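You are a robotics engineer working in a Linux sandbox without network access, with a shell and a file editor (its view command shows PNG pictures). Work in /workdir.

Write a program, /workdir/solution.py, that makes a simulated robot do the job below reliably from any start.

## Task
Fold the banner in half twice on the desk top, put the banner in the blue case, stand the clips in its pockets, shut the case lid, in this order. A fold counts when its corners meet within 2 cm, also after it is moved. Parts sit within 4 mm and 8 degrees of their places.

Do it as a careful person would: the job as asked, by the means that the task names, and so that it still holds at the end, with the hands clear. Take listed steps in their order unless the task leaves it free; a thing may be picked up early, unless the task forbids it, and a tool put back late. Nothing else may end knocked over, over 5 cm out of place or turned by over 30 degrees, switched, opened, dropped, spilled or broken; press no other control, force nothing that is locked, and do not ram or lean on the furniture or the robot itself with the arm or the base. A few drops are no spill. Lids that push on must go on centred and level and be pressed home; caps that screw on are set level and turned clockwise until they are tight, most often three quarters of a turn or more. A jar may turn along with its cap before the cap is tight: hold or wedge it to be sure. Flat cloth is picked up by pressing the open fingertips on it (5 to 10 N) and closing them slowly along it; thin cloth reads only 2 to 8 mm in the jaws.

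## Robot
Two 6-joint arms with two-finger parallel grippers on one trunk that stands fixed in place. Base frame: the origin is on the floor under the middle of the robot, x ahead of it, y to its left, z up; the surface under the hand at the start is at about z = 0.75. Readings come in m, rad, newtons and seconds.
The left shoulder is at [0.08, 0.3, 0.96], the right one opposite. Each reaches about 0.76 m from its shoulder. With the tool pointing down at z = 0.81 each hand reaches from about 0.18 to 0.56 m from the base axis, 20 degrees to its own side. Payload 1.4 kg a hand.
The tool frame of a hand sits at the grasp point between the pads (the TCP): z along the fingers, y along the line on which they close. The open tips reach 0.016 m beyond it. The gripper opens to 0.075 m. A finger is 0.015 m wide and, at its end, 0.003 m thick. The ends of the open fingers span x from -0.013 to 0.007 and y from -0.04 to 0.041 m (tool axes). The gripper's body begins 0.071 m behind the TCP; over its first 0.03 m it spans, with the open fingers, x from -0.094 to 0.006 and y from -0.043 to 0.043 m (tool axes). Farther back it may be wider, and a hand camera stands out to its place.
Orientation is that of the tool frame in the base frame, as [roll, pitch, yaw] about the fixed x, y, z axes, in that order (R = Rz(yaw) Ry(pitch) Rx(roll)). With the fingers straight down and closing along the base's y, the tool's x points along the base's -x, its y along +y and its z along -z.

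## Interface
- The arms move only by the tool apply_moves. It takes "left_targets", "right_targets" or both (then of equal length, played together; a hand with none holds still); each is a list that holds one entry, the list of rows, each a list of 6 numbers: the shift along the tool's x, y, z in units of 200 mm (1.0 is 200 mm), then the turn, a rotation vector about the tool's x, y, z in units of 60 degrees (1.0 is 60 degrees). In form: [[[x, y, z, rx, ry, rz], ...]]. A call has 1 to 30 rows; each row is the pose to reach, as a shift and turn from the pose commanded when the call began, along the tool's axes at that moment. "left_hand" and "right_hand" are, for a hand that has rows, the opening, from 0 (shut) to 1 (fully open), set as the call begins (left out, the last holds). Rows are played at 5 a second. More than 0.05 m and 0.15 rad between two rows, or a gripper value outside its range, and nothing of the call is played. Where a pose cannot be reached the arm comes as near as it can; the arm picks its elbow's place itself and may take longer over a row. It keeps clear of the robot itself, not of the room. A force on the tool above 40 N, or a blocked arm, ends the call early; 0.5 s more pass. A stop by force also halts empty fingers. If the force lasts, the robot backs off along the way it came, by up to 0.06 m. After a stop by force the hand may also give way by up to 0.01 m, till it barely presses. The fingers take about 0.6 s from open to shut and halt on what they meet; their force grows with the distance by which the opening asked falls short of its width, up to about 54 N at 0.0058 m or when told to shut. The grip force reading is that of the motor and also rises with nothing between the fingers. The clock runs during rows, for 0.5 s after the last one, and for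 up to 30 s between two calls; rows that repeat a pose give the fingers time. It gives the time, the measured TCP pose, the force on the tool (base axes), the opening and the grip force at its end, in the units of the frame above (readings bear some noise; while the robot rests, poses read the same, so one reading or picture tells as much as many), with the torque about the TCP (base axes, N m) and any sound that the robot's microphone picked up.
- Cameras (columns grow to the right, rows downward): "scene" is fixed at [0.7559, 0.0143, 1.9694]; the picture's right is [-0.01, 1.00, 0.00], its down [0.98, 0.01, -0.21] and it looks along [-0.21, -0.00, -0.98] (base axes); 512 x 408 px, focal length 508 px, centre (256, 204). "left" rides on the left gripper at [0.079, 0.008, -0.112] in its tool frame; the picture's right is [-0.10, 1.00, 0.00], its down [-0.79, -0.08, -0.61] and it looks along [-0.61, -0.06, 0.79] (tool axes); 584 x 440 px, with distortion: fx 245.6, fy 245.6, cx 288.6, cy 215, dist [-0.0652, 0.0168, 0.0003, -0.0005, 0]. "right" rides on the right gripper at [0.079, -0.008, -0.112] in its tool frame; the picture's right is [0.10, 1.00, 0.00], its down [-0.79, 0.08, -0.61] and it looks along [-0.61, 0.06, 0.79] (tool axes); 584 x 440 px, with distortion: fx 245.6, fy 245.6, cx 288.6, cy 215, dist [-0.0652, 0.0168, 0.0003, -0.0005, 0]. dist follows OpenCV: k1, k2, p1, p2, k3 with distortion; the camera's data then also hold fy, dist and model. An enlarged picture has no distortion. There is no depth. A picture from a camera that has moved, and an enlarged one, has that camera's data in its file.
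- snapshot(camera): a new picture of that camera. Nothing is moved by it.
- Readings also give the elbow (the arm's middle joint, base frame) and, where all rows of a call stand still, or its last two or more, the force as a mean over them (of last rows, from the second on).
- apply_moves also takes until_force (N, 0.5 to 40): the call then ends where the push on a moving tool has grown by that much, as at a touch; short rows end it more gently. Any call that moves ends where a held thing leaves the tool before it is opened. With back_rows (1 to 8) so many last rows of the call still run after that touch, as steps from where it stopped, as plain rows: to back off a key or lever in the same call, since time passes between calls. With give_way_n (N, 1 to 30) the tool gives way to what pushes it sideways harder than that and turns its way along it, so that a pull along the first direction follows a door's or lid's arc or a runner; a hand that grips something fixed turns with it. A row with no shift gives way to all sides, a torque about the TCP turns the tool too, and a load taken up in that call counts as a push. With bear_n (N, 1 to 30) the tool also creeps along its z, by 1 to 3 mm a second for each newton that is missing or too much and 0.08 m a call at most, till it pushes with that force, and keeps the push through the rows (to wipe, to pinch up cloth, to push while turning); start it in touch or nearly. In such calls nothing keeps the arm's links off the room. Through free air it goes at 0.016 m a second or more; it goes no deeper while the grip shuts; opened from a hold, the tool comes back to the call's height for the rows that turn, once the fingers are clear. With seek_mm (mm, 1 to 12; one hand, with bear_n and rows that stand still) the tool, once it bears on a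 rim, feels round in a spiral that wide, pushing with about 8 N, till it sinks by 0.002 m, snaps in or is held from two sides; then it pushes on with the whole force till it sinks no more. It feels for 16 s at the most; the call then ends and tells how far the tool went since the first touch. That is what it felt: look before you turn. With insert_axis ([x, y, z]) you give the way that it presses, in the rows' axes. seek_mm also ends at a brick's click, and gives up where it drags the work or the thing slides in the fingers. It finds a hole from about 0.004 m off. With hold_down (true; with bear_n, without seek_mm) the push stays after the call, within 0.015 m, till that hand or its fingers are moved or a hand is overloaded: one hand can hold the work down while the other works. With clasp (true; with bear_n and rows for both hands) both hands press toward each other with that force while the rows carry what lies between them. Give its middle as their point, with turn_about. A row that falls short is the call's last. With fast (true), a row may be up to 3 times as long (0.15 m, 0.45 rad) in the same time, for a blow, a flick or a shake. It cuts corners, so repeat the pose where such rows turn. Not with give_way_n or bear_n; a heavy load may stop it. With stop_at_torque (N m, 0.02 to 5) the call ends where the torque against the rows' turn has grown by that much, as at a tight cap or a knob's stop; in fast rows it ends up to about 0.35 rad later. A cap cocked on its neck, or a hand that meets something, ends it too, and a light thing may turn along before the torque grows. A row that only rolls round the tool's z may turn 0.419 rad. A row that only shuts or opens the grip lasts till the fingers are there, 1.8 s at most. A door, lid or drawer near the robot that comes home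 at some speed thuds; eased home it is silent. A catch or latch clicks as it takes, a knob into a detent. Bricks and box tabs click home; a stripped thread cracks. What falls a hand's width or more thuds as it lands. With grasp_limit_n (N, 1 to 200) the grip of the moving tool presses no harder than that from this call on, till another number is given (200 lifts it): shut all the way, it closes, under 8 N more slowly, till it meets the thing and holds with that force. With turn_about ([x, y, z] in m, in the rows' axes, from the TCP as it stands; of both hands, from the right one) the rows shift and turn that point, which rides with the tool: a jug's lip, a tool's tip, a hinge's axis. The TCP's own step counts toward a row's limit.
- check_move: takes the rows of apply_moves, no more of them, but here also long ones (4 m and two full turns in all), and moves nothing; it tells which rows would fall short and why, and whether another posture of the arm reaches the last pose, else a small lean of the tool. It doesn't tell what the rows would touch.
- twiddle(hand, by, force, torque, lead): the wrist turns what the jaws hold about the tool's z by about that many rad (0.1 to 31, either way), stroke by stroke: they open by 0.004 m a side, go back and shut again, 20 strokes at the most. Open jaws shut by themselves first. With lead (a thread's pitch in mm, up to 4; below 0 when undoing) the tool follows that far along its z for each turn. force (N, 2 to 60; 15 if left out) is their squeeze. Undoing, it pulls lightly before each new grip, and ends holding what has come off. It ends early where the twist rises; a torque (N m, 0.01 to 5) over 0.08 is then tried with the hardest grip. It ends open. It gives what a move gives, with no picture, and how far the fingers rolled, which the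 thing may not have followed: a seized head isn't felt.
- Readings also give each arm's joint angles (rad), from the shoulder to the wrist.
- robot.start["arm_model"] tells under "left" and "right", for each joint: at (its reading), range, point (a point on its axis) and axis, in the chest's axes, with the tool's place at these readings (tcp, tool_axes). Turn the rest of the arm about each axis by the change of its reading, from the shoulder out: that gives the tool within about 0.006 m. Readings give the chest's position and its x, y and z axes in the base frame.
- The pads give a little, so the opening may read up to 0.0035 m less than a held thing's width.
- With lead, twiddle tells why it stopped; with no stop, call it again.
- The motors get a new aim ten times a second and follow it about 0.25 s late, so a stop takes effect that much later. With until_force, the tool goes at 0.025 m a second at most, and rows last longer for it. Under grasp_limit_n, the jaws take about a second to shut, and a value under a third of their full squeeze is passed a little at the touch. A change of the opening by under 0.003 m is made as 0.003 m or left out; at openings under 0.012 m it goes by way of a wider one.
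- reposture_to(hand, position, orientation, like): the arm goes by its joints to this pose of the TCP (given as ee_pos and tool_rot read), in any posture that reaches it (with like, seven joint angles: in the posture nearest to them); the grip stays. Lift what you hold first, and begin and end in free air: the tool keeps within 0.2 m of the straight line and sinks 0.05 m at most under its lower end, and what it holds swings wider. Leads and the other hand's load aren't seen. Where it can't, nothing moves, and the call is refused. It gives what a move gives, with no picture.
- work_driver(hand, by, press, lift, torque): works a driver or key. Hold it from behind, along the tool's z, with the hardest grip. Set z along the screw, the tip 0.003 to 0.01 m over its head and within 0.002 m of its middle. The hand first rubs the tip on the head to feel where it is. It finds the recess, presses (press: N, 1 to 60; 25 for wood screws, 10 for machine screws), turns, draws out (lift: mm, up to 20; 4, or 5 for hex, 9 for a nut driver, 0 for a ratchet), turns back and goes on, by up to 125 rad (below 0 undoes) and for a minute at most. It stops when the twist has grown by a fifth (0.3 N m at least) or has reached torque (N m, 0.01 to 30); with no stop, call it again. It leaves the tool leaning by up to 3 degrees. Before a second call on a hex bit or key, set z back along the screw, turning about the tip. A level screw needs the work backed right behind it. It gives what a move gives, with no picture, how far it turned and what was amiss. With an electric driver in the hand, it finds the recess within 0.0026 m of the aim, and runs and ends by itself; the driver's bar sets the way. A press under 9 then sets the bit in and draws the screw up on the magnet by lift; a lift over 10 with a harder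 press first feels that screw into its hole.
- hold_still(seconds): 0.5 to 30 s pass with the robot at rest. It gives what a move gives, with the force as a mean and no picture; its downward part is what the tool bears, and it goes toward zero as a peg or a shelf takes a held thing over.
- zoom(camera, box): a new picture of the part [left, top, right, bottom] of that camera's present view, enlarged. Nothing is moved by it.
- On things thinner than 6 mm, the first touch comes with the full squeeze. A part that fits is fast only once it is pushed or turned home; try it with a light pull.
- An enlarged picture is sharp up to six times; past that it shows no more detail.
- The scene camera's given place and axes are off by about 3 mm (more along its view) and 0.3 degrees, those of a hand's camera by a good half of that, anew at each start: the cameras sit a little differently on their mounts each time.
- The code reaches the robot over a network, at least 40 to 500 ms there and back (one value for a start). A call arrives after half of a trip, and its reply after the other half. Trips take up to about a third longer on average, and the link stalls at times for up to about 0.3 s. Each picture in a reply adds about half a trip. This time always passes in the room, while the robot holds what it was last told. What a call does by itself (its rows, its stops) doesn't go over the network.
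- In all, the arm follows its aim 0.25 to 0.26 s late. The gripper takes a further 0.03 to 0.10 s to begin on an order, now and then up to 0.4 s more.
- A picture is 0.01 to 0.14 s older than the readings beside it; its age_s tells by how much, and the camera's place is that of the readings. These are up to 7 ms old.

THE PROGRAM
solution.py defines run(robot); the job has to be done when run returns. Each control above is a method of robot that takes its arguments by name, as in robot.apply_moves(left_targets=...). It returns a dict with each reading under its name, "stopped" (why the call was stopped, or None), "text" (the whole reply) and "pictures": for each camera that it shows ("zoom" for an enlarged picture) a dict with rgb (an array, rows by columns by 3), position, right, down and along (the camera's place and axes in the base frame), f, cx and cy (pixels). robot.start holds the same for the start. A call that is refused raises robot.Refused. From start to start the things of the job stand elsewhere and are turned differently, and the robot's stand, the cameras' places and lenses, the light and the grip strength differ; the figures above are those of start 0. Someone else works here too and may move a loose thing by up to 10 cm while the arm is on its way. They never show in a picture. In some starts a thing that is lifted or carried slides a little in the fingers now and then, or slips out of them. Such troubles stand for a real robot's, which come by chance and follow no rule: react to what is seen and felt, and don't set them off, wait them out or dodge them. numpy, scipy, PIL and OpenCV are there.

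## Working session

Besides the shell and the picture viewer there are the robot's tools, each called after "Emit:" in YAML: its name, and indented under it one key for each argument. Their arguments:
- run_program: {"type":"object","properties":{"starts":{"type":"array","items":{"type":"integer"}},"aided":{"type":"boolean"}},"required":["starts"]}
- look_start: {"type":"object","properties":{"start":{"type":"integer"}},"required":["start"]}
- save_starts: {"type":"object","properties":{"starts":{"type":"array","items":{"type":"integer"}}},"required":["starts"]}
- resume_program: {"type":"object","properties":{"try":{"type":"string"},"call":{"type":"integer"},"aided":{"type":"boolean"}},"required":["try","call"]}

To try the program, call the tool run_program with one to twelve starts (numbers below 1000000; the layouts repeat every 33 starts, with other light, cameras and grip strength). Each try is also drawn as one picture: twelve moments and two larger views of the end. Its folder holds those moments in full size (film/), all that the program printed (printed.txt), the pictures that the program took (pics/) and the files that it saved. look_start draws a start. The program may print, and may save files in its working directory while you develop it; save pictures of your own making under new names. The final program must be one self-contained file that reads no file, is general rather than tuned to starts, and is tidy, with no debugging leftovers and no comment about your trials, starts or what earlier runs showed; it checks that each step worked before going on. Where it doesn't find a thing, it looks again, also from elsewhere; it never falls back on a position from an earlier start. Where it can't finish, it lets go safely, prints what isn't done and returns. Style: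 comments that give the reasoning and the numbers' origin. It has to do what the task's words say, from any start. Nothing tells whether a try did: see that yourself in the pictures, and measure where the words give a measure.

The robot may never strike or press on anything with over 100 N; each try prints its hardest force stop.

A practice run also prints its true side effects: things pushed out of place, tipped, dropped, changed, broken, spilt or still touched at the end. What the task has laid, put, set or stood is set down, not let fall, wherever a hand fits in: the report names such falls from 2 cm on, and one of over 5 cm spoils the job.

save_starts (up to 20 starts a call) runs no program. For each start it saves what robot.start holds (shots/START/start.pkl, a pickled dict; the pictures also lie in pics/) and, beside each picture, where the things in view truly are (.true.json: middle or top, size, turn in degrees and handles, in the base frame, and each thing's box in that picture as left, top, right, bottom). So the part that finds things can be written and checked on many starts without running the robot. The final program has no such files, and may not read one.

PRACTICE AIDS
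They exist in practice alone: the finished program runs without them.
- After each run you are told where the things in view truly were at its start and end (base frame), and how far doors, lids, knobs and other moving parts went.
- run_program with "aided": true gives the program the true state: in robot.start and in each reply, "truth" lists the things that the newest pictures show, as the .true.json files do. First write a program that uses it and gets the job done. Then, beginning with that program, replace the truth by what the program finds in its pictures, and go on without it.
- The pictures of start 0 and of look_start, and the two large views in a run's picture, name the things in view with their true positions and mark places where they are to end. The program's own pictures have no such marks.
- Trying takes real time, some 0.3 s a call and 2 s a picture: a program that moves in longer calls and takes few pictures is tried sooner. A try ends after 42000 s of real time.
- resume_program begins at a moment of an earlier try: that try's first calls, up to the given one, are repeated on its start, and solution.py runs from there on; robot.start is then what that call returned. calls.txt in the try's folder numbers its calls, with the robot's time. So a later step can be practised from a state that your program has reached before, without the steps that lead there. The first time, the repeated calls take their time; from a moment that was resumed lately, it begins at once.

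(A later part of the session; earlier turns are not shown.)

```bash
cd /workdir; cat src/35_clipview.py src/40_eyes.py src/45_calibration.py src/48_crew.py
```

```text
# ---------------------------------------------------------------------------------------------
# Seeing the clips
# ---------------------------------------------------------------------------------------------


class Clip:
    """Where a clip stands on the desk; its yaw is that of its length, and counts up to half a turn."""

    def __init__(self, x, y, yaw, foot=0.0):
        self.place, self.yaw, self.foot = np.array([x, y]), yaw, foot
        self.match = 1.0  # the share of its outline that a picture bore out

    def solid(self):
        return CLIP.placed(at(self.place, self.foot), yawed(self.yaw))

    def corners(self):
        half = np.array([*CLIP_HALF, CLIP_HEIGHT])
        return at(self.place, self.foot) + box_corners(half * [-1, -1, 0], half) @ yawed(self.yaw).T


def orange_patches(camera):
    """The orange patches that are about as large as a clip on the desk would show there, as (place, mask)."""
    orange = ((orangeness(camera.rgb) > 0.5) & ~camera.hidden).astype(np.uint8)
    count, labels, stats, middles = cv2.connectedComponentsWithStats(cv2.morphologyEx(orange, cv2.MORPH_CLOSE, disc(1)))
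    patches = []
    for label in range(1, count):
        place = camera.on_plane(middles[label][None], CLIP_HEIGHT / 2)[0]
        expected = cv2.contourArea(cv2.convexHull(camera.pixels(Clip(*place, 0).corners()).astype(np.float32)))
        if 0.3 * expected < stats[label, cv2.CC_STAT_AREA] < 2.5 * expected:
            patches.append((place, labels == label))
    return patches


def fit_clip(camera, place, mask, foot=0.0, foot_doubt=0.001):
    """The clip that shows as this patch."""
    def overlap(yaw):
        drawn = np.zeros(mask.shape, np.uint8)
        fill_hull(drawn, camera.pixels(Clip(*place, yaw).corners()))
        return (mask & (drawn > 0)).sum() / (mask | (drawn > 0)).sum()

    yaw = max(np.arange(0, np.pi, np.pi / 12), key=overlap)
    size = np.sqrt(mask.sum())
    numbers, _, match = fit_edges(lambda v: (Clip(*v).solid(), camera), [*place, yaw, foot], [0.01, 0.01, 0.3, foot_doubt],
                                  orangeness(camera.rgb), (max(3, size / 6), max(3, size / 12), 3), camera.hidden)
    clip = Clip(*numbers)
    clip.match = match
    return clip


def seated_in(camera, origin, axes, pocket):
    """Whether a picture shows a clip seated in this pocket of the case at that origin and with those axes.

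    One that sits on the frame or leans would show 4 mm or more off the middle, or with another outline.
    """
    screen = CASE_BODY.placed(origin, axes).as_screen()

    def build(off):
        return CLIP.placed(origin + axes @ [POCKET_X + off[0], pocket + off[1], CASE_FLOOR], axes @ yawed(np.pi / 2 + off[2])) + screen, camera

    off, _, match = fit_edges(build, np.zeros(3), [0.002, 0.002, 0.05], orangeness(camera.rgb), (7, 4, 3), camera.hidden)
    log('  seated', pocket, (off[:2] * 1000).round(1), round(np.degrees(off[2])), round(match, 2))
    return np.abs(off[:2]).max() < 0.0035 and abs(off[2]) < 0.12 and match > 0.4
# ---------------------------------------------------------------------------------------------
# Looking
# ---------------------------------------------------------------------------------------------

# Drawn back and aside, the hands hide least of the desk from the scene camera.
PARKED = {hand: (np.array([0.16, 0.5 * SIDE[hand], 1.0]), tool(0.9 * SIDE[hand])) for hand in HANDS}


class Eyes:
    """Takes pictures with the cameras' true places, and keeps track of the case."""

    def __init__(self, robot, arms):
        self.robot, self.arms = robot, arms
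        self.overview = Camera(robot.start["pictures"]["scene"])
        self.scene_error = np.zeros(6)
        self.mount_error = {hand: np.zeros(6) for hand in HANDS}
        self.case = self.first_case = None

    def scene(self, points=None):
        """A picture of the scene camera, enlarged to just hold the given points."""
        if points is None:
            camera = Camera(self.robot.snapshot(camera="scene")["pictures"]["scene"])
        else:
            pixels, size = self.overview.pixels(points), np.array(self.overview.rgb.shape[1::-1])
            low = np.clip(np.floor(pixels.min(0)) - 3, 0, size - 20)
            high = np.clip(np.ceil(pixels.max(0)) + 4, low + 20, size)
            camera = Camera(self.robot.zoom(camera="scene", box=[int(v) for v in (*low, *high)])["pictures"]["zoom"])
        camera = camera.moved(self.scene_error, self.overview.position)
        camera.hidden = self._behind_arms(camera, HANDS)
        return camera

    def from_hand(self, hand):
        arms = self.arms
        camera = Camera(self.robot.snapshot(camera=hand)["pictures"][hand])
        (read_at, read_axes), (point, axes) = arms.reading(hand), arms.pose(hand)
        camera = camera.moved(np.append(point - read_at, turn_between(read_axes, axes)), read_at)
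        camera = camera.moved((self.mount_error[hand].reshape(2, 3) @ axes.T).ravel(), point)
        # The outline of fingers and gripper, traced in a picture and taken back into the tool's axes.
        mask = np.zeros(camera.rgb.shape[:2], np.uint8)
        finger = np.array([[0.007, 0, 0.017], [0.007, 0.004, 0.017], [-0.005, 0.016, -0.015], [-0.028, 0.06, -0.038],
                           [-0.045, 0.05, -0.055], [-0.045, 0, -0.04]]) + [0, arms.gap(hand) / 2, 0]
        body = np.array([[x, y, z] for x, z in ((-0.03, -0.038), (-0.06, -0.13)) for y in (-0.075, 0.075)])
        for part in (finger, finger * [1, -1, 1], body):
            fill_hull(mask, camera.pixels(point + part @ axes.T))
        camera.hidden = cv2.dilate(mask, disc(3)) > 0
        return camera

    def _behind_arms(self, camera, hands):
        """The pixels that the arms may hide, from generous boxes round their links."""
        mask = np.zeros(camera.rgb.shape[:2], np.uint8)
        cube = box_corners([-1] * 3, [1] * 3)
        for hand in hands:
            point, axes = self.arms.pose(hand)
            links = [np.append(ARM_ROOT[hand], SHOULDER_Z), np.array(self.arms.state[hand + "_elbow"]),
                     point - axes @ (WRIST_TO_TCP + [0, 0, WRIST_LINK]), point - axes @ (WRIST_TO_TCP - [0, 0, 0.05])]
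            for start, end, girth in zip(links, links[1:], (0.04, 0.04, 0.05)):
                fill_hull(mask, camera.pixels(np.vstack([start + girth * cube, end + girth * cube])))
            half = self.arms.gap(hand) / 2
            fingers = np.vstack([box_corners([-0.013, -half - 0.004, 0], [0.007, half + 0.004, TIP]),
                                 box_corners([-0.085, -0.06, -0.11], [0.006, 0.06, -0.06])])
            for part in (fingers, box_corners([0, -0.03, -0.16], [0.105, 0.03, -0.09])):
                fill_hull(mask, camera.pixels(point + part @ axes.T))
        return mask > 0

    def find_case(self, camera):
        """Look for the open case all over the desk, and fit it in an enlarged picture. Returns whether it was found."""
        colour = blueness(camera.rgb)
        chart = Chart([0.1, -0.9], [0.8, 0.5], FRAME_TOP, 0.005)
        seen = camera.sample(np.where(camera.hidden, 0, colour - 0.5).astype(np.float32), chart.points)
        # From above it is a blue square with a grey frame round four pockets, and bare desk before and beside it.
        offsets = np.stack(np.meshgrid(*[np.arange(-0.22, 0.221, 0.005)] * 2, indexing="ij"), -1)
        yaws, scores = np.radians(np.arange(-36, 37, 6)), []
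        for yaw in yaws:
            x, y = np.moveaxis(offsets @ yawed(yaw)[:2, :2], -1, 0)
            out = np.maximum(abs(x), abs(y)) - CASE_HALF
            pocket = (abs(x - POCKET_X) < POCKET_HALF[0]) & (np.abs(y[..., None] - POCKET_YS).min(-1) < POCKET_HALF[1])
            pattern = np.select([(out > 0.02) & (out < 0.05) & (x < 0), out > 0, pocket, x < DIVIDER_X[0]], [-1, 0, 2, -2], 1)
            scores.append(cv2.filter2D(seen, -1, pattern.astype(np.float32), borderType=cv2.BORDER_CONSTANT))
        score, yaw = np.max(scores, 0), yaws[np.argmax(scores, 0)]
        peaks = np.argwhere(score == ndimage.maximum_filter(score, 9))
        peaks = sorted(map(tuple, peaks), key=lambda peak: -score[peak])[:6]
        # Other blue things look much the same at this coarse scale; the edges tell them apart.
        fits = [self._fit_case(camera, Case(*chart.points[peak][:2], yaw[peak]), (8, 5, 3)) for peak in peaks]
        if not self.check_case(max(fits, key=lambda fit: fit[1])[0]):
            return False
        self.first_case = self.first_case or self.case
        return True

    def check_case(self, *guesses):
        """Fit the case, which is light and may have been pushed, in an enlarged picture. Returns whether it fits."""
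        camera = self.scene(guesses[0].point(box_corners([-0.18, -0.17, 0], [0.2, 0.17, 0.1])))
        camera.hidden |= covered(camera.rgb)
        case, match = max((self._fit_case(camera, guess, (12, 6, 3)) for guess in guesses), key=lambda fit: fit[1])
        log('case', mm(case.place), np.degrees([case.yaw, case.lid]).round(1), round(match, 2))
        if match > 0.5:
            self.case = case
        return match > 0.5

    @staticmethod
    def _fit_case(camera, guess, reaches):
        numbers, _, match = fit_edges(lambda v: (Case(*v).solid(), camera), [*guess.place, guess.yaw, guess.lid],
                                      [0.03, 0.03, 0.2, 0.05], blueness(camera.rgb), reaches, camera.hidden)
        return Case(*numbers), match

    def register(self, camera, pivot, spread, reaches):
        """How a camera has to be shifted and turned to see the case where it stands."""
        solid = self.case.solid()
        return fit_edges(lambda change: (solid, camera.moved(change, pivot)), np.zeros(6), spread,
                         blueness(camera.rgb), reaches, camera.hidden)

    def case_from(self, hand, camera):
        """The case's origin and axes as they are to a hand, from its picture; None if the case isn't made out."""
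        point, camera = self.arms.pose(hand)[0], copy(camera)
        camera.hidden = camera.hidden | covered(camera.rgb)
        change, _, match = self.register(camera, point, [0.006] * 3 + [0.02] * 3, (14, 8, 4, 3))
        log('  case from hand', mm(change[:3]), np.degrees(change[3:]).round(1), round(match, 2))
        # The hand truly is elsewhere by that change, so to the hand the case seems off the other way.
        back = turn(-change[3:])
        origin = point + back @ (at(self.case.place, 0) - point - change[:3])
        return (origin, back @ yawed(self.case.yaw)) if match > 0.45 else None

    def desk(self, low, high):
        """An enlarged picture of a part of the desk."""
        return self.without_lid(self.scene(box_corners(at(low, 0), at(high, 0.03))))

    def without_lid(self, camera):
        """The picture with the lid masked, whose purple label and orange tab are like banner and clips."""
        mask = camera.hidden.astype(np.uint8)
        for length, half in ((LID_LENGTH, CASE_HALF), (TAB_END + 0.015, TAB_HALF + 0.015)):
            spots = product(np.linspace(0, length, 7), np.linspace(-half, half, 7), (-0.005, 0.005))
            points = np.array([self.case.on_lid(*spot) for spot in spots])
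            in_view = (points - camera.position) @ camera.axes[:, 2] > 0.35 * np.linalg.norm(points - camera.position, axis=1)
            if in_view.any():
                fill_hull(mask, camera.pixels(points[in_view]))
        camera.hidden = mask > 0
        return camera

    def banner(self, camera=None):
        """The banner as it lies on the desk to the left of the case."""
        low, high = self.first_case.place + [-0.21, 0.1], self.first_case.place + [0.36, 0.84]
        return BannerView(camera or self.desk(low, high), low, high)

    def banner_near(self, hand, place, height, reach=0.13):
        """The banner round a place, as that hand's camera shows it."""
        view = BannerView(self.without_lid(self.from_hand(hand)), place - reach, place + reach, height)
        dbg_near(view, hand)
        return view

    def clips(self, camera=None):
        """The clips on the desk to the left of the case."""
        low, high = self.first_case.place + [-0.2, 0.14], self.first_case.place + [0.42, 0.95]
        camera = camera or self.desk(low, high)
        clips = [fit_clip(camera, place, mask) for place, mask in orange_patches(camera) if ((low < place) & (place < high)).all()]
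        log('clips', [(mm(c.place), round(np.degrees(c.yaw)), round(c.match, 2)) for c in clips])
        return [clip for clip in clips if clip.match > 0.25]

    def clips_at_case(self):
        """The pockets in which a clip is seated, and the other clips in the case and before it."""
        case = self.case
        camera = self.desk(*np.sort(case.point([[-0.18, -0.16, 0], [0.1, 0.16, 0]])[:, :2], 0))
        filled, astray = [], []
        for place, mask in orange_patches(camera):
            y = case.local(at(place, 0))[1]
            pocket = min(POCKET_YS, key=lambda pocket: abs(pocket - y))
            if norm(place - case.point([POCKET_X, pocket, 0])[:2]) < 0.02 and seated_in(camera, at(case.place, 0), yawed(case.yaw), pocket):
                filled.append(pocket)
            elif abs(y) < 0.14:
                astray.append(fit_clip(camera, place, mask, CASE_FLOOR))
        log('clips at case', filled, [(mm(self.case.local(at(c.place, 0))[:2] - [POCKET_X, 0]), round(np.degrees(c.yaw)), round(c.match, 2)) for c in astray])
        return filled, astray
# ---------------------------------------------------------------------------------------------
# Calibration: the hands lie several degrees from where they read, almost wholly through zero errors
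# of the joints. A few looks at the case from each hand tell these, and the cameras' own errors.
# ---------------------------------------------------------------------------------------------

# Places of the TCP in the case's frame and the spots looked at: near ones first, all well above banner and clips.
VIEWPOINTS = {
    "right": [([-0.11, 0.0, 0.16], [-0.03, 0.0, 0.0]), ([-0.03, -0.12, 0.14], [-0.02, 0.0, 0.0]),
              ([-0.08, 0.27, 0.16], [-0.02, 0.0, 0.0])],
    "left": [([-0.12, 0.22, 0.17], [-0.02, 0.0, 0.0]), ([0.03, 0.3, 0.17], [0.0, 0.0, 0.0]),
             ([-0.12, 0.46, 0.2], [0.0, 0.0, 0.0])],
}


def looking_pose(hand, point, target):
    """A pose at the point whose camera has the target in the half of its picture that the fingers leave free."""
    way = target - point - UP * 0.11
    yaw = bearing(way)
    out = outward(hand, point)
    yaw = out + np.clip(wrap(yaw - out), -1.6, 1.6)
    tilt = max(0.0, np.arctan2(norm(way[:2]) + 0.08, -way[2]) - 0.35)
    return within_reach(hand, (point, tool(yaw, min(tilt, 0.8))))


class Calibration:
    """A linear least-squares estimate of the case's place, the scene camera's error and each arm's errors."""

    def __init__(self, eyes):
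        self.eyes, self.case = eyes, eyes.case
        mount = [0.0017] * 3 + [0.003] * 3
        spread = np.concatenate([[0.03, 0.03, 0.05], [0.003] * 3 + [0.005] * 3, [0.035] * 6, mount, [0.035] * 6, mount])
        self.normal, self.pull = np.diag(spread**-2.0), np.zeros(len(spread))
        self.slots = {"scene": slice(3, 9), "left": slice(9, 21), "right": slice(21, 33)}
        self.errors = np.zeros(len(spread))

    def add(self, name, effect, pivot, change, covariance):
        """Take in that a camera, as now corrected, still needed this change to fit the case."""
        rows = np.zeros((6, len(self.errors)))
        rows[:, self.slots[name]] = effect
        rows[:2, :2] = -np.eye(2)
        rows[:, 2] = -np.array([*across(pivot[:2] - self.case.place), 0, 0, 0, 1])
        weighted = rows.T @ np.linalg.inv(covariance)
        self.normal += weighted @ rows
        self.pull += weighted @ (change + rows @ self.errors)
        self.errors = np.linalg.solve(self.normal, self.pull)
        eyes = self.eyes
        eyes.case = Case(*self.case.place + self.errors[:2], self.case.yaw + self.errors[2])
        eyes.scene_error = self.errors[self.slots["scene"]]
        for hand in HANDS:
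            zero_error, eyes.mount_error[hand] = self.errors[self.slots[hand]].reshape(2, 6)
            eyes.arms.set_zero_error(hand, zero_error)

    def add_scene(self):
        eyes = self.eyes
        camera = eyes.scene(eyes.case.point(box_corners([-0.15, -0.15, 0], [0.2, 0.15, 0.1])))
        change, covariance, found = eyes.register(camera, camera.position, [0.02] * 6, (6, 3))
        log('cal scene', (change[:3]*1000).round(1), np.degrees(change[3:]).round(2), round(found, 2))
        if found > 0.4:
            self.add("scene", np.eye(6), camera.position, change, covariance)

    def add_view(self, hand, first):
        """Returns whether the case was made out."""
        eyes, arms = self.eyes, self.eyes.arms
        camera, (point, axes) = eyes.from_hand(hand), arms.pose(hand)
        # Before the first view is in, the picture may be thirty pixels off: several guesses are followed up.
        guesses = [np.zeros(6)]
        if first:
            guesses += [np.append(np.zeros(3), 0.06 * sign * axis) for axis in camera.axes.T for sign in (1, -1)]
        for guess in guesses:
            change, covariance, found = eyes.register(camera.moved(guess, point), point, [0.015] * 3 + [0.08] * 3,
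                                                      (24, 14, 8, 4, 3) if first else (10, 6, 4, 3))
            log('cal', hand, (change[:3]*1000).round(1), np.degrees(change[3:]+guess[3:]).round(2), round(found, 2))
            if found > 0.6:
                effect = jacobian(hand, arms.joints(hand))
                # Backlash, largest in the first joint, makes each posture a little different.
                play = effect @ np.diag(np.array([0.006, 0.003, 0.003, 0.003, 0.003, 0.003])**2) @ effect.T
                self.add(hand, np.hstack([effect, np.kron(np.eye(2), axes)]), point, change + guess, covariance + play)
                return True
        return False


def calibrate(eyes):
    arms = eyes.arms
    calibration = Calibration(eyes)
    calibration.add_scene()
    for hand in ("right", "left"):
        seen = 0
        for place, target in VIEWPOINTS[hand]:
            arms.go(hand, looking_pose(hand, eyes.case.point(place), eyes.case.point(target)), gap=0.0, speed=0.4, wait=1)
            seen += calibration.add_view(hand, seen == 0)
        arms.go(hand, PARKED[hand], speed=0.4)
# ---------------------------------------------------------------------------------------------
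# Getting about
# ---------------------------------------------------------------------------------------------

TRAVEL_HEIGHT = 0.14  # of the TCP, clear of the case's walls, the clips and the crumpled banner


def raised(pose, by):
    return pose[0] + UP * by, pose[1]


class Crew:
    """Arms and eyes together: what every step of the job builds on."""

    def __init__(self, arms, eyes):
        self.arms, self.eyes = arms, eyes

    @property
    def case(self):
        return self.eyes.case

    @property
    def edge(self):
        """The desk's near edge, which the case stands a little way behind."""
        return self.eyes.first_case.place[0] - 0.175

    def route(self, hand, goal, height, pace):
        """Rows to a goal: up, round and down, drawn back toward the robot as far as the open lid requires."""
        start = self.arms.aim[hand]

        def aloft(pose, back):
            point = np.append(pose[0][:2], max(pose[0][2], DESK_Z + height))
            if back == 0:
                return within_reach(hand, (point, pose[1]), ELBOW_BENT)
            out = point[:2] - ARM_ROOT[hand]
            point[:2] -= unit(out) * np.clip(norm(out) - 0.28, 0, back)
            return upright(hand, point, yaw_of(pose[1]))

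        def leg(a, b, speed, between=blend):
            count = int(np.ceil(stride(a, b) / (ROW_TIME * min(speed, pace)) - 0.01))
            return [within_reach(hand, between(a, b, step / count)) for step in range(1, count + 1)]

        best, most = None, -np.inf
        enough = min(0.035, *(self.case.clearance(hand, pose, walls=False) - 0.003 for pose in (start, goal)))
        for back in (0, 0.06, 0.12, 0.2, 0.3):
            corners = [start, aloft(start, 0), aloft(start, back), aloft(goal, back), aloft(goal, 0), goal]
            # The arm trails its rows and so cuts corners, which matters most on the way up and down.
            rows = leg(*corners[0:2], 0.22) + leg(*corners[1:3], 0.3)
            rows += leg(*corners[2:4], 0.42, lambda a, b, share: swung(hand, a, b, share))
            rows += leg(*corners[3:5], 0.3) + leg(*corners[4:6], 0.18) + [within_reach(hand, goal)]
            room = min(self.case.clearance(hand, pose, walls=False) for pose in rows)
            if room > most:
                best, most = rows, room
            if room >= enough:
                break
        if most < 0.015: log('TIGHT ROUTE', hand, round(most, 3), round(enough, 3))
        return best

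    def travel(self, goals, gaps=None, height=TRAVEL_HEIGHT, wait=0, pace=0.5):
        rows = {hand: self.route(hand, goal, height, pace) for hand, goal in goals.items()}
        return self.arms.play(self.in_turn(rows) if len(rows) == 2 else rows, gaps, wait)

    def in_turn(self, rows):
        """Both hands' rows, with one hand setting off later if the arms would otherwise meet on the way."""
        def room(rows):
            count = max(map(len, rows.values()))
            return min(between_arms({hand: poses[min(k, len(poses) - 1)] for hand, poses in rows.items()}) for k in range(count))

        orders = [{**rows, hand: [self.arms.aim[hand]] * delay + rows[hand]} for delay in (0, 3, 6, 12, 24) for hand in HANDS]
        return max(orders, key=lambda order: round(min(room(order), ARM_ROOM + 0.01), 2))

    def park(self, hands=HANDS):
        """Draw the hands back; should that be stopped, they go one by one."""
        for group in [hands] + [[hand] for hand in 2 * tuple(hands)]:
            away = {hand: PARKED[hand] for hand in group if stride(self.arms.aim[hand], PARKED[hand]) > 0.01}
            if away:
                self.travel(away)
        for hand in hands:
            if stride(self.arms.aim[hand], PARKED[hand]) > 0.01:
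                raise Trouble(f"the {hand} arm is blocked")
            self.arms.regain(hand)

    def other_views(self):
        """Pictures of the desk from the hands, for what the scene camera doesn't show. They start and end parked."""
        for hand, ys in (("left", (0.55, 0.25)), ("right", (-0.4, -0.1))):
            for y in ys:
                self.arms.go(hand, looking_pose(hand, at([0.25, y], 0.28), at([0.48, y], 0)), speed=0.3, wait=1)
                camera = self.eyes.from_hand(hand)
                self.arms.go(hand, PARKED[hand], speed=0.3)
                yield camera

    def locate_case(self):
        """Find the case: where it was, else anywhere, else with the hands' cameras."""
        eyes = self.eyes
        if self.case and eyes.check_case(self.case):
            return
        if not (eyes.find_case(eyes.scene()) or any(map(eyes.find_case, self.other_views()))):
            raise Trouble("the open case is not to be seen")
```

```bash
cd /workdir; cat src/50_cloth.py
```

```text
# ---------------------------------------------------------------------------------------------
# Handling cloth
# ---------------------------------------------------------------------------------------------

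PINCH_DEPTH = 0.02  # the arm gives about 0.4 N for each millimetre, so this presses with some 8 N
LAYER = 0.002  # the height of the cloth as it lies
SWING = 0.115  # of a shake: about the longest row that the arm takes
HANG_BACK = 0.065  # the banner hangs this far before the place to which its lower edge is drawn
# Kinds of pinch: the angle from a tip's inward direction at which the fingers best close, how far off that they may be,
# and what a radian off costs. Closing along an edge raises a pleat, which runs in from that edge as a fold does.
ROUGH = (0.0, 1.4, 1.0)
SPIKE = (np.pi / 2, 1.6, 1.5)
PLEAT = (np.pi / 2, 0.25, 5.0)
MIDDLE = (np.pi / 2, 0.1, 0.0)
PLEAT_INSET = 0.016  # the fingers' middle keeps this far inside an edge along which they close
# Openings: a small pinch takes no other layer of a heap along, a larger one more surely raises a loop from flat cloth.
ON_HEAP, ON_TIP, ON_FLAT = 0.04, 0.048, 0.06


class Pinch:
    """A way for a hand to pinch the cloth at a tip of its outline.

    One fingertip stands on the cloth, the other on the desk just outside it. The hand follows inward as they close,
    so the first stays where it is and the second pushes all layers up between them.
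    Closing across a tip, the hand stays where it is.
    """

    def __init__(self, hand, tip, yaw, tilt, opening):
        self.hand, self.tip, self.yaw, self.tilt, self.opening = hand, tip, yaw, tilt, opening
        closing = across(heading(yaw))
        self.closing = closing if closing @ tip.inward >= 0 else -closing
        straight = self.closing @ tip.inward
        self.scoop = min(1.0, np.sqrt(2) * straight) if straight > 0.25 else 0.0
        aside = min(PLEAT_INSET / np.sin(tip.angle / 2), 0.024) * (tip.inward - straight * self.closing)
        # The outer finger starts 7 mm outside the edge that it pushes.
        self.inset = self.scoop * (opening / 2 - 0.007) * self.closing + aside
        self.sweep = self.scoop * opening / 2 * self.closing
        self.cost, self.shift, self.depth = 0.0, np.zeros(2), 0.0
        self.slip, self.floor = np.zeros(2), 0.0  # where the fingertips read while they press

    @property
    def anchor(self):
        """The place on the cloth that the fingertips hold."""
        return self.tip.place + self.inset + self.sweep + self.slip

    def keep_behind(self, edge):
        """Move in so that no finger goes over the desk's edge, where it would catch. Returns by how much."""
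        short = max(0.0, edge + 0.015 + abs(self.closing[0]) * self.opening / 2 - self.tip.place[0] - self.inset[0])
        self.inset = self.inset + [short, 0]
        return short

    def pose(self, rise, shift=(0, 0), shut=0.0):
        """The pose with the fingertips this far above the desk, once the fingers have shut by that share."""
        # The inner fingertip stands higher by a layer, so that the outer one stays on the desk.
        lean = self.scoop * LAYER / max(self.opening * (1 - shut), 0.02)
        axes = turn(np.append(-across(self.closing), 0) * lean) @ tool(self.yaw, self.tilt)
        return at(self.tip.place + self.inset + shift + shut * self.sweep, rise) - TIP * axes[:, 2], axes


class Grasp:
    """Both hands holding the banner: their axes in a lane along x, how far left of its middle each is, the cloth's drop."""

    def __init__(self, axes, lefts, drop):
        self.axes, self.lefts, self.drop = axes, lefts, drop

    @classmethod
    def of(cls, pinches, drop):
        """The grasp that keeps these pinches as they are to the cloth."""
        end = Lane.behind([p.tip for p in pinches])
        return cls({p.hand: tool(p.yaw - end.slant, p.tilt) for p in pinches},
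                   {p.hand: (p.anchor - end.origin) @ end.left - 0.001 * SIDE[p.hand] for p in pinches}, drop)

    @property
    def span(self):
        return self.lefts["left"] - self.lefts["right"]

    def spanning(self, span):
        return Grasp(self.axes, {hand: left + SIDE[hand] * (span - self.span) / 2 for hand, left in self.lefts.items()}, self.drop)

    def turned(self, slant, lean):
        return {hand: yawed(slant) @ turn([0, lean, 0]) @ axes for hand, axes in self.axes.items()}

    def poses(self, lane, ahead, height, lean=0.0):
        """The hands' poses at a station: this far along a lane and above the desk, the wrists leaning ahead by so much."""
        return both_at({hand: at(lane.point(ahead, left), height) for hand, left in self.lefts.items()}, self.turned(lane.slant, lean))


class ClothPlanner(Crew):
    """Chooses pinches and lanes that the arms can manage. Costs count roughly in radians of awkwardness."""

    def pinch_choices(self, hand, tip, opening, kind=None):
        """The pinches that the arm can make at a tip, best first. A narrow tip is simply taken between the fingers."""
        best, leeway, price = kind or (ROUGH if tip.angle > np.radians(50) else SPIKE)
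        out, choices = outward(hand, tip.place), []
        askews = [askew for askew in np.arange(-7, 9) * np.pi / 16 if abs(abs(askew) - best) < leeway]
        for askew, side in product(askews, (-1, 1)):
            yaw, off = out + wrap(bearing(tip.inward) + askew + side * np.pi / 2 - out), abs(askew) - best
            for tilt in (0, 0.15, 0.3, 0.45, 0.6, 0.75, -0.2, -0.4) if abs(yaw - out) < JOINT_HIGH[5] else ():
                pinch = Pinch(hand, tip, yaw, tilt, opening)
                pinch.cost = price * abs(off) + 0.2 * abs(yaw - out) + 2 * abs(tilt) + 40 * pinch.keep_behind(self.edge)
                if self.can_make(pinch):
                    choices.append(pinch)
        return sorted(choices, key=lambda pinch: pinch.cost)

    def can_make(self, pinch):
        hand, down = pinch.hand, pinch.pose(0)
        return (all(joint_room(hand, *pose) > 0.08 for pose in (pinch.pose(-0.015, shut=1), pinch.pose(0.04), down))
                and off_trunk(hand, pinch.pose(-PINCH_DEPTH)) > TRUNK_ROOM - 0.005 and self.case.clearance(hand, down) > 0.01
                and off_desk(hand, down) > 0.008
                and min(self.case.clearance(hand, pose, walls=False) for pose in (down, pinch.pose(0.1))) > 0.03)

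    def pairs(self, tips, *how):
        """The two hands' pinches at these tips that leave room between the arms, best first, one for each pair of yaws."""
        choices, yaws = [self.pinch_choices(hand, tip, *how) for hand, tip in zip(HANDS, tips)], set()
        for pair in sorted(product(*choices), key=pinching_cost)[:1500]:
            if (pair[0].yaw, pair[1].yaw) not in yaws and all(
                    between_arms({p.hand: p.pose(rise, shut=shut) for p in pair}) > ARM_ROOM for rise, shut in ((0, 1), (0.05, 0))):
                yaws.add((pair[0].yaw, pair[1].yaw))
                yield pair

    def best_pair(self, ends, *how):
        """The best pinches at any of these pairs of tips, or None."""
        return min((pair for tips in ends for pair in islice(self.pairs(tips, *how), 1)), key=pinching_cost, default=None)

    def lanes(self, widths, depth, slants, backs=(0.06,)):
        """Lanes between the case and the row of clips for a cloth with this near and far width and this depth.

        It stays behind the desk's edge by one of backs, and as far from the robot's beam, which the hands' cameras would meet.
        """
        beside, lanes = self.case.place[1] + CASE_HALF, []
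        for slant, back in product(slants, backs):
            spots = np.array([Lane([0, 0], slant).point(ahead, side * width / 2) for ahead, width in zip((0, depth), widths) for side in (1, -1)])
            for apart in np.arange(0.025, max(0.59 - np.ptp(spots[:, 1]), 0.05), 0.03):
                origin = [max(self.edge, 0.23) + back, beside + apart] - spots.min(0)
                lanes.append(Lane(origin, slant, 12 * max(0.0, 0.08 - apart) + 0.2 * abs(slant)))
        return sorted(lanes, key=lambda lane: lane.cost)

    def strain(self, grasp, lane, ahead, height, lean=0.0):
        """What a station costs: much where room is lacking, and a little where the hands have to leave the grasp's axes."""
        poses = grasp.poses(lane, ahead, height, lean)
        lacks, bent = [ARM_ROOM - between_arms(poses)], 0.0
        for hand, axes in grasp.turned(lane.slant, lean).items():
            pose = poses[hand]
            lacks += [TRUNK_ROOM - off_trunk(hand, pose), 0.012 - off_desk(hand, pose), 0.1 * (0.05 - joint_room(hand, *pose)),
                      0.03 - self.case.clearance(hand, pose, walls=False), 0.015 - self.case.clearance(hand, pose)]
            bent += norm(turn_between(pose[1], axes))
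        return 200 * np.maximum(lacks, 0).sum() + bent * (1.5 if height < 0.03 else 0.2)

    def best_lane(self, grasp, lanes, stations, onward, least=np.inf):
        """The cheapest lane, or None if none costs under least, and its cost.

        For a lane, stations gives those on the way to it, and onward the cost of the next step there.
        """
        best = None
        for lane in lanes:
            cost = lane.cost
            for station in stations(lane):
                cost += self.strain(grasp, *station) if cost < least else 0
            cost += onward(lane) if cost < least else 0
            if cost < least:
                best, least = lane, cost
        return best, least


def pinching_cost(pinches):
    return sum(pinch.cost for pinch in pinches) if pinches else 10.0


class ClothHands(ClothPlanner):
    """The moves that spreading, folding and stowing have in common."""

    def holds(self, hand, least=0.0004):
        """Shut on nothing the jaws read up to 1 mm, mostly 0; a layer adds about 0.8 mm."""
        return least < self.arms.gap(hand) < 0.025

    def look(self):
        self.park()
        views = map(self.eyes.banner, chain([None], self.other_views()))
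        view = next((view for view in views if view.found), None)
        if view is None:
            raise Trouble("the banner is not to be seen on the desk")
        dbg_view(view, self)
        return view

    def pinch(self, pinches, flat=False):
        """Make these pinches; one that comes up empty is made once more, larger. Returns whether all hold."""
        arms, open_hands = self.arms, list(pinches)
        if self.travel({p.hand: p.pose(0.04) for p in pinches}, {p.hand: p.opening for p in pinches}, 0.12, wait=1):
            return False
        for _ in range(2):
            if self._press_and_close(open_hands):
                return False
            open_hands = [p for p in open_hands if not self.holds(p.hand, 0.0011)]
            if not open_hands:
                return True
            for p in open_hands:
                vars(p).update(vars(Pinch(p.hand, p.tip, p.yaw, p.tilt, min(p.opening + 0.015, FULL_GAP))))
                p.inset = p.inset + (0 if flat else 0.012) * p.tip.inward
                p.keep_behind(self.edge)
            arms.grip({p.hand: p.opening for p in open_hands})
            arms.follow({p.hand: [p.pose(0.04)] for p in open_hands}, 0.1, wait=1)
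        return False

    def _press(self, pinches):
        """Press the fingertips down from just above. Returns why it was stopped, if it was."""
        arms = self.arms
        stopped = arms.follow({p.hand: [p.pose(0.014)] for p in pinches}, 0.1, wait=1)
        for p in pinches:
            # Going on the same way, the joints keep the same lag, so what is off here can be taken out on the way down.
            lag = p.pose(0.014)[0] - arms.pose(p.hand)[0]
            p.shift, p.depth = lag[:2], PINCH_DEPTH - min(lag[2], 0)
        return stopped or arms.follow({p.hand: [p.pose(-p.depth, p.shift)] for p in pinches}, 0.07)

    def _slide_fingers(self, pinches):
        """Shut the pressing fingers in steps. Returns why it was stopped, if it was."""
        for share in (1 / 3, 2 / 3, 1):
            stopped = self.arms.play({p.hand: [p.pose(-p.depth, p.shift, share)] for p in pinches},
                                     {p.hand: p.opening * (1 - share) for p in pinches}, grasp_limit_n=30)
            # Cloth that shifts between the fingers is reported as lost; whether it is shows in the end.
            if stopped and "left the tool" not in stopped:
                return stopped
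        return None

    def _press_and_close(self, pinches):
        arms, stopped = self.arms, self._press(pinches)
        if stopped:
            return stopped
        for p in pinches:
            off = arms.pose(p.hand)[0] - p.pose(0)[0]
            p.slip, p.floor = off[:2], off[2]
        dbg_pinch(self, pinches, 'press')
        stopped = self._slide_fingers(pinches)
        dbg_pinch(self, pinches, 'shut')
        arms.follow({p.hand: [p.pose(0.025, shut=1)] for p in pinches}, 0.12, {p.hand: 0 for p in pinches}, wait=1,
                    despite=FALSE_ALARMS + ("left the tool",))
        dbg_pinch(self, pinches, 'up')
        return stopped

    def release(self, ways, opening=0.06):
        """Open the fingers, each hand going its way meanwhile so that the pinched loop can unroll there, and lift them."""
        arms, starts = self.arms, dict(self.arms.aim)
        for share in (0.5, 1):
            # Where the closing line slopes, the hand rises by what the lower finger would sink.
            shifts = {hand: share * opening / 2 * np.append(way, abs(starts[hand][1][2, 1])) for hand, way in ways.items()}
            arms.play({hand: [within_reach(hand, (starts[hand][0] + shift, starts[hand][1]), ELBOW_BENT)] for hand, shift in shifts.items()},
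                      dict.fromkeys(ways, share * opening), despite=FALSE_ALARMS + ("left the tool",))
        arms.follow({hand: [within_reach(hand, raised(arms.aim[hand], 0.05), ELBOW_BENT)] for hand in ways}, 0.1)

    def let_go(self):
        """Set down what the hands hold, in the middle of the free desk if it hangs from them, and draw them back."""
        arms = self.arms
        holding = [hand for hand in HANDS if self.holds(hand)]
        if any(fingertips(arms.pose(hand))[2] > DESK_Z + 0.045 for hand in holding):
            self.park([hand for hand in HANDS if hand not in holding])
            lane = Lane([max(self.edge + 0.1, 0.32), self.case.place[1] + 0.38], 0.0)
            height = max(arms.aim[hand][0][2] for hand in holding) - DESK_Z
            grasp = Grasp(dict.fromkeys(HANDS, POINTING_DOWN), {hand: 0.11 * SIDE[hand] for hand in HANDS}, height)
            path = [grasp.poses(lane, 0.12 * (1 - share), share * height + 0.015) for share in (0.8, 0.4, 0)]
            arms.follow({hand: [poses[hand] for poses in path] for hand in holding}, 0.2)
        shut = [hand for hand in HANDS if arms.gap(hand) < 0.025 and stride(arms.aim[hand], PARKED[hand]) > 0.01]
        if shut:
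            arms.grip(dict.fromkeys(shut, 0.04))
        self.park()

    def carry(self, stations, speed=0.2, **options):
        """Both hands through a list of pairs of poses. Returns whether both still hold."""
        stopped = self.arms.follow({hand: [station[hand] for station in stations] for hand in HANDS}, speed, **options)
        return not stopped and all(map(self.holds, HANDS))

    def span(self):
        return norm(fingertips(self.arms.pose("left")) - fingertips(self.arms.pose("right")))

    def hands_lane(self):
        """The lane that starts midway between the hands, square to the line through them."""
        left, right = (fingertips(self.arms.aim[hand])[:2] for hand in HANDS)
        return Lane((left + right) / 2, wrap(bearing(left - right) - np.pi / 2))

    def hang(self, grasp, lane, ahead, height, speed=0.25):
        """Lift what both hands hold off the desk to a station, turning the pair as they go. Returns whether they hold."""
        starts = [fingertips(self.arms.aim[hand]) for hand in HANDS]
        middle, slant = (starts[0] + starts[1]) / 2, self.hands_lane().slant
        goal = at(lane.point(ahead, np.mean(list(grasp.lefts.values()))), height)
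        spans = [norm((starts[0] - starts[1])[:2]), grasp.span]
        before = {hand: yawed(-slant) @ self.arms.aim[hand][1] for hand in HANDS}
        stations = []
        for share in np.linspace(0, 1, 7)[1:]:
            # The pair turns before it is high, where the forearms would be in each other's way.
            turned = min(1.0, 1.5 * share)
            way = Lane((middle + (goal - middle) * share)[:2], slant + (lane.slant - slant) * turned)
            axes = {hand: turn(turn_between(before[hand], grasp.axes[hand]) * turned) @ before[hand] for hand in HANDS}
            lefts = {hand: SIDE[hand] * np.interp(share, [0, 1], spans) / 2 for hand in HANDS}
            stations.append(Grasp(axes, lefts, 0).poses(way, 0, middle[2] - DESK_Z + (goal[2] - middle[2]) * share**0.8))
        return self.carry(stations, speed)

    def shake(self, swings):
        """Rows to and fro are near the second sway of the hanging cloth: it whips, and layers that cling fall open."""
        rows = {hand: [within_reach(hand, (self.arms.aim[hand][0] + swing * share, self.arms.aim[hand][1]))
                       for share in (1, 0) * 5] for hand, swing in swings.items()}
        return not self.arms.play(rows, wait=8) and all(map(self.holds, swings))

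    def shake_out(self, lane):
        return self.shake({hand: np.append(SWING * lane.ahead - 0.005 * SIDE[hand] * lane.left, -0.02) for hand in HANDS})
```

```bash
cd /workdir; cat src/55_spread.py; cat src/90_run.py
```

```text
# ---------------------------------------------------------------------------------------------
# Spreading the banner out
# ---------------------------------------------------------------------------------------------

DIAGONAL = np.hypot(LONG, SHORT)
GRIP_INSET = 0.02  # a pinched corner is held about this far in
DROPS = {LONG: SHORT - GRIP_INSET, DIAGONAL: LONG * SHORT / DIAGONAL}
APEX_ASIDE = (LONG**2 - SHORT**2) / (2 * DIAGONAL)  # of the free corners from the diagonal's middle
PLEAT_HEIGHT = 0.022  # of the cloth that stands between the fingers
HEM = 0.042  # a pleat this far behind a corner leaves the corner itself free
PATIENCE = 1800  # seconds after which the banner is given up; spreading and folding it once take about 400
BEAM_X = 0.163  # the front of the beam that carries the arms


def length_held(span):
    """Which of the banner's lengths is taken to lie between hands that have it taut this far apart."""
    return DIAGONAL if span > LONG - 0.01 else LONG


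class Spreader(ClothHands):
    """Opens the heap out: by a corner, then by the diagonal, then by a long side.

    Each time the banner is hung and laid down again, the part that hung lowest trails behind, smooth and easy to take.
    """

    def __init__(self, arms, eyes):
        super().__init__(arms, eyes)
        self.tried = []

    def take_any(self, view):
        """Pinch the tip that is most like a corner. Returns the hand that holds it, or None."""
        def unlikeness(tip):
            return tip.angle - 5 * norm(tip.place - view.middle)

        tips = sorted(view.tips, key=unlikeness)[:4] + [view.tip_toward([-1, side]) for side in (-1, 0, 1)]
        choices = [choice for tip, hand in product(tips, HANDS) for choice in self.pinch_choices(hand, tip, ON_HEAP)[:1]]
        # A tip that has been tried in vain gives way to another.
        pinch = min(choices, default=None, key=lambda choice: unlikeness(choice.tip) + 0.3 * choice.cost + 0.3 * (choice.hand == "right")
                    + sum(norm(choice.tip.place - place) < 0.03 for place in self.tried))
        if pinch is None:
            raise Trouble("the banner is out of reach")
        self.tried.append(pinch.tip.place)
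        return pinch.hand if self.pinch([pinch]) else None

    def take_trailing(self, hand, expected, most_unlike):
        """Pinch the corner that trails about there, while the other hand keeps its hold. Returns whether that worked."""
        other = self.arms.aim[OTHER[hand]]

        def unlikeness(tip):
            return 10 * norm(tip.place - expected.place) + abs(wrap(bearing(tip.inward) - bearing(expected.inward))) + max(tip.angle - 1.7, 0)

        def tip_in(view):
            dbg_view(view, self)
            tips = view.tips + [view.tip_toward(-expected.inward)] if view.found else []
            return min((tip for tip in tips if view.seen[tip.index] and unlikeness(tip) < most_unlike), key=unlikeness, default=None)

        self.park([hand])
        tip = tip_in(self.eyes.banner())
        if tip is None:
            # The arm that holds may hide it from the scene camera.
            above = at(np.maximum(expected.place - [0.03, 0], [0.29, -1]), 0.2)
            hovers = [upright(hand, above, outward(hand, above) + twist) for twist in (0, 0.4, -0.4, 0.8, -0.8)]
            hover = max(hovers, key=lambda pose: round(min(between_arms({hand: pose, OTHER[hand]: other}), 2 * ARM_ROOM), 2))
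            if not self.travel({hand: hover}, {hand: FULL_GAP}, 0.12, wait=2):
                tip = tip_in(self.eyes.banner_near(hand, expected.place, LAYER, 0.22))
        if tip is None:
            return False
        log('trailing', hand[0], 'exp', mm(expected.place), 'off', mm(tip.place - expected.place), 'from holder', mm(norm(tip.place - other[0][:2])), round(unlikeness(tip), 1))
        choices = [choice for choice in self.pinch_choices(hand, tip, ON_TIP)[:40] if all(
            between_arms({hand: choice.pose(rise), OTHER[hand]: other}) > ARM_ROOM for rise in (0, 0.1))]
        return bool(choices) and self.pinch(choices[:1])

    def take_tail(self, holder):
        """Hung by any point, the banner's lowest point is a corner: lay that down sideways for the other hand to take."""
        arms, way = self.arms, np.array([0.0, SIDE[holder]])
        # Clear of the case, and where one hand can hold it high and the other reach it.
        beside = self.case.place[1]
        y = max(beside + 0.19, -0.13) if holder == "left" else np.clip(beside + 0.4, 0.03, 0.22)
        place = np.array([max(self.edge + 0.12, 0.36), y])

        def station(point, height, lean=0.0):
            # Leaning the way it goes, the hand leaves room over the tail.
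            axes = turn(np.append(across(way), 0) * lean) @ tool(outward(holder, point))
            return fingertips_at(holder, at(point, height), axes)

        midway = (fingertips(arms.aim[holder])[:2] + place + 0.1 * way) / 2
        if arms.go(holder, station(midway, 0.3), station(place, 0.53), speed=0.3, wait=2):
            return False
        if not self.shake({holder: np.append(SWING * way, -0.03)}):
            return False
        dbg_hung(self, 'single', holder)
        path = [station(place + along * way, height, lean) for along, height, lean in ((0.1, 0.42, 0), (0.26, 0.28, 0.3), (0.38, 0.2, 0.6))]
        if arms.go(holder, *path, speed=0.3) or not self.holds(holder):
            return False
        return self.take_trailing(OTHER[holder], Tip.square(place + 0.04 * way, way), 3.2)

    @property
    def overhang(self):
        """How far before the desk's edge the banner is let down."""
        return min((self.edge - BEAM_X) * 0.6, 0.05)

    def hanging_lane(self):
        """Where the banner can hang and be shaken clear of the case and of the robot."""
        return Lane([max(self.edge + 0.07, 0.31), max(self.case.place[1] + 0.39, 0.0)], 0.0)

    def stretch(self, grasp):
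        """Lift the banner with both hands and draw it taut. Returns the grasp as it is then, or None."""
        lane, height = self.hanging_lane(), grasp.drop + 0.06
        if not self.hang(grasp, lane, -HANG_BACK, height):
            return None
        # The arms are soft: where the hands no longer follow, the cloth is taut.
        while grasp.span < DIAGONAL and grasp.span - self.span() < 0.022:
            grasp = grasp.spanning(grasp.span + 0.025)
            if not self.carry([grasp.poses(lane, -HANG_BACK, height)], 0.1):
                return None
        log('taut', mm(self.span() - 0.008)); dbg_hung(self, 'taut')
        return grasp.spanning(self.span() - 0.008)

    def stretch_corners(self, span):
        """The same for hands that hold a corner each and start this far apart."""
        aim = self.arms.aim
        slant = bearing(aim["left"][0] - aim["right"][0]) - np.pi / 2
        # Hands that point nearly along their arms take least room; a twisted grip does no harm at this stage.
        axes = {hand: tool(np.clip(wrap(yaw_of(aim[hand][1]) - slant) + 0.4 * SIDE[hand], -0.7, 0.7) - 0.4 * SIDE[hand]) for hand in HANDS}
        grasp = self.stretch(Grasp(axes, {hand: SIDE[hand] * span / 2 for hand in HANDS}, DROPS[LONG]))
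        return grasp and Grasp(axes, grasp.lefts, DROPS[length_held(grasp.span)])

    def leave_to(self, holder):
        """The other hand lets go of the hanging banner."""
        self.arms.grip({OTHER[holder]: 0.05})
        self.park([OTHER[holder]])

    def take_diagonal(self, holder):
        """Each hand in turn takes the lowest corner, till the two hold opposite ones. Returns the grasp, or None."""
        # Good holds on the diagonal measured 0.46 to 0.49 m; in the end a worse one will do.
        for least in (0.45, 0.44, 0.41, 0.0):
            grasp = self.take_tail(holder) and self.stretch_corners(0.33)
            if not grasp or grasp.span > least:
                return grasp
            holder = OTHER[holder]
            self.leave_to(holder)

    @lru_cache(None)
    def ease_when_flat(self, x, y, ahead):
        """What it costs to take the banner this far behind its near edge, which is laid to (x, y) or comes to lie a little beyond."""
        lanes = Lane([x, y], 0.0), Lane([x + 0.02, y + 0.01], 0.07)
        return np.mean([pinching_cost(self.best_pair([lane.sides(ahead, LONG)], ON_FLAT, PLEAT)) for lane in lanes])

    def plan_lay(self, grasp, next_pinches):
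        """The best lane in which to lay the banner down, away from the robot, to be pinched next at these depths."""
        widths = (LONG, LONG) if length_held(grasp.span) == LONG else (0, grasp.span)
        lane, cost = self.best_lane(grasp, self.lanes(widths, grasp.drop, [0.0], (0.035, 0.06, 0.085)), lambda lane: [(lane, grasp.drop, 0.012)],
                                    lambda lane: sum(self.ease_when_flat(*lane.origin, ahead) for ahead in next_pinches))
        log('lane', mm(lane.origin), round(lane.slant, 2), 'cost', round(cost, 1))
        return lane

    def lay(self, grasp, next_pinches):
        """Shake the banner and lay it down. Returns the lane, or None.

        Its lower edge goes down between the robot and the desk and is drawn up over the desk's edge,
        which opens corners that are bent under.
        """
        lane, drop = self.plan_lay(grasp, next_pinches), grasp.drop
        aloft = Lane([self.hanging_lane().origin[0], lane.origin[1]], 0.0)
        if not (self.carry([grasp.poses(aloft, -HANG_BACK, drop + 0.07)]) and self.shake_out(aloft)):
            return None
        dbg_hung(self, 'shaken')
        brink = self.edge - lane.origin[0]
        gap = brink - self.overhang
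        stations = [(gap, drop - 0.08), (brink + 0.05, drop - 0.11), (0.6 * drop, 0.07), (drop - 0.035, 0.03), (drop, 0.012)]
        laid = (self.carry([grasp.poses(lane, gap, drop + 0.04)], 0.12, wait=5)
                and self.carry([grasp.poses(lane, *station) for station in stations], [0.12, 0.12, 0.15, 0.12, 0.08]))
        return lane if laid else None

    def upper_corner(self, lane):
        """For the banner laid down by its diagonal: the hand on whose side the upper layer's free corner lies, and about where.

        Only one face is printed, with a stripe along each short side, so just one of the two layers shows a stripe:
        the upper one if the middle, where they overlap, shows print too.
        """
        view = self.eyes.banner()
        if view.found:
            lane = Lane(lane.point(lane.local(view.line - lane.origin)[:, 0].min()), lane.slant)
        striped = max(HANDS, key=lambda hand: view.printed(lane, (0, 0.1), sorted([0.02 * SIDE[hand], 0.25 * SIDE[hand]])))
        # The middle's share of print measured over 0.16 on the front and under 0.02 on the back.
        hand = striped if view.printed(lane, (0.13, 0.3), (-0.08, 0.08)) > 0.07 else OTHER[striped]
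        dbg_view(view, self); log('upper', hand, 'striped', striped, round(view.printed(lane, (0.13, 0.3), (-0.08, 0.08)), 2))
        return hand, Tip.square(lane.point(0.015, SIDE[hand] * APEX_ASIDE), lane.ahead)

    def open_out(self, view):
        """Take the heap up and lay it down by a long side. A hand that took the lower layer's corner would twist it."""
        holder = self.take_any(view)
        grasp = holder and self.take_diagonal(holder)
        for _ in range(3):
            by_side = grasp and length_held(grasp.span) == LONG
            lane = grasp and self.lay(grasp, [HEM] if by_side else [])
            if not lane:
                break
            if by_side:
                self.release(dict.fromkeys(HANDS, 0.6 * lane.ahead), 0.05)
                break
            taker, corner = self.upper_corner(lane)
            self.release({taker: 0.6 * lane.ahead}, 0.05)
            grasp = self.take_trailing(taker, corner, 2.4) and self.stretch_corners(0.27)
            if grasp and grasp.span < SHORT + 0.01:
                self.leave_to(OTHER[taker])
                grasp = self.take_diagonal(OTHER[taker])
        self.let_go()

    def turn_over(self, pinches):
        """Lay the banner down anew by a pleat behind each near corner, so that its far edge trails and is drawn flat.

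        A pinched corner stays creased; these are only turned up in a hem, which falls open when it next hangs.
        """
        grasp = self.pinch(pinches, flat=True) and self.stretch(Grasp.of(pinches, SHORT - HEM - PLEAT_HEIGHT))
        lane = grasp and self.lay(grasp, [HEM, SHORT / 2])
        if lane:
            self.release(dict.fromkeys(HANDS, lane.ahead), 0.04)
        self.let_go()
        return bool(lane)

    def measure(self, slant=0.0):
        """The banner as a sheet, from a picture that it fills."""
        line = self.look().line
        low, high = line.min(0) - 0.03, line.max(0) + 0.03
        return Sheet(BannerView(self.eyes.desk(low, high), low, high), slant)

    @staticmethod
    def is_open(sheet):
        """Whether the banner lies in one layer but for its edges, with a long side toward the robot."""
        return (sheet.view.area > 0.55 * LONG * SHORT and -0.06 < sheet.width - LONG < 0.02
                and all(55 < np.degrees(corner.angle) < 130 for corner in sheet.near))

    @staticmethod
    def is_smooth(sheet, most_lack):
        """Whether its near edge has its whole length and two whole corners."""
        return sheet.width > LONG - 0.012 and all(corner.lack < most_lack and 80 < np.degrees(corner.angle) < 103 for corner in sheet.near)

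    def spread(self, make_room):
        """Returns the sheet once both long edges in turn have lain smooth toward the robot."""
        turns, smooth, self.tried = 0, False, []
        while self.arms.state["time"] < PATIENCE:
            make_room()
            sheet = self.measure(); dbg_sheet(self, sheet)
            # Blur takes up to 5 mm off a whole corner; one that is turned in lacks 11 mm or more.
            was_smooth, smooth = smooth, self.is_open(sheet) and self.is_smooth(sheet, 0.007 + 0.001 * turns)
            if smooth and was_smooth and sheet.depths.min() > SHORT - HEM - 0.03:
                return sheet
            pinches = turns < 6 and self.is_open(sheet) and self.best_pair([sheet.on_sides(HEM)], ON_FLAT, PLEAT)
            log('ROUND', 'turn' if pinches else 'diagonal', smooth)
            if pinches:
                turns, smooth = turns + 1, self.turn_over(pinches) and smooth
            else:
                turns, smooth = 0, False
                self.open_out(self.look())
        raise Trouble("the banner would not lie or fold neatly")
# ---------------------------------------------------------------------------------------------
# The job
# ---------------------------------------------------------------------------------------------


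def get_ready(crew):
    """Clear the scene camera's view, find the case, and learn from it how far off arms and cameras are."""
    arms = crew.arms
    arms.follow({hand: [raised(arms.aim[hand], 0.04), PARKED[hand]] for hand in HANDS}, 0.4)
    crew.locate_case()
    calibrate(crew.eyes)


def run(robot):
    arms = Arms(robot)
    eyes = Eyes(robot, arms)
    cloth, clips, lid = Stower(arms, eyes), ClipHands(arms, eyes), LidHand(arms, eyes)
    steps = [("find the case", lambda: get_ready(cloth)),
             ("fold the banner twice and put it in the case", lambda: cloth.pack(clips.clear_lane)),
             ("stand the clips in the pockets", clips.stand_clips),
             ("shut the lid", lid.shut_lid)]
    for number, (_, step) in enumerate(steps):
        try:
            step()
        except (Trouble, robot.Refused) as trouble:
            print(f"Stopped, as {trouble}. Not done: " + "; ".join(name for name, _ in steps[number:]) + ".")
            with suppress(Trouble, robot.Refused):
                if eyes.case:
                    cloth.let_go()
            return
    print("The banner is folded and in the case, the clips stand in the pockets, and the lid is shut.")
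```

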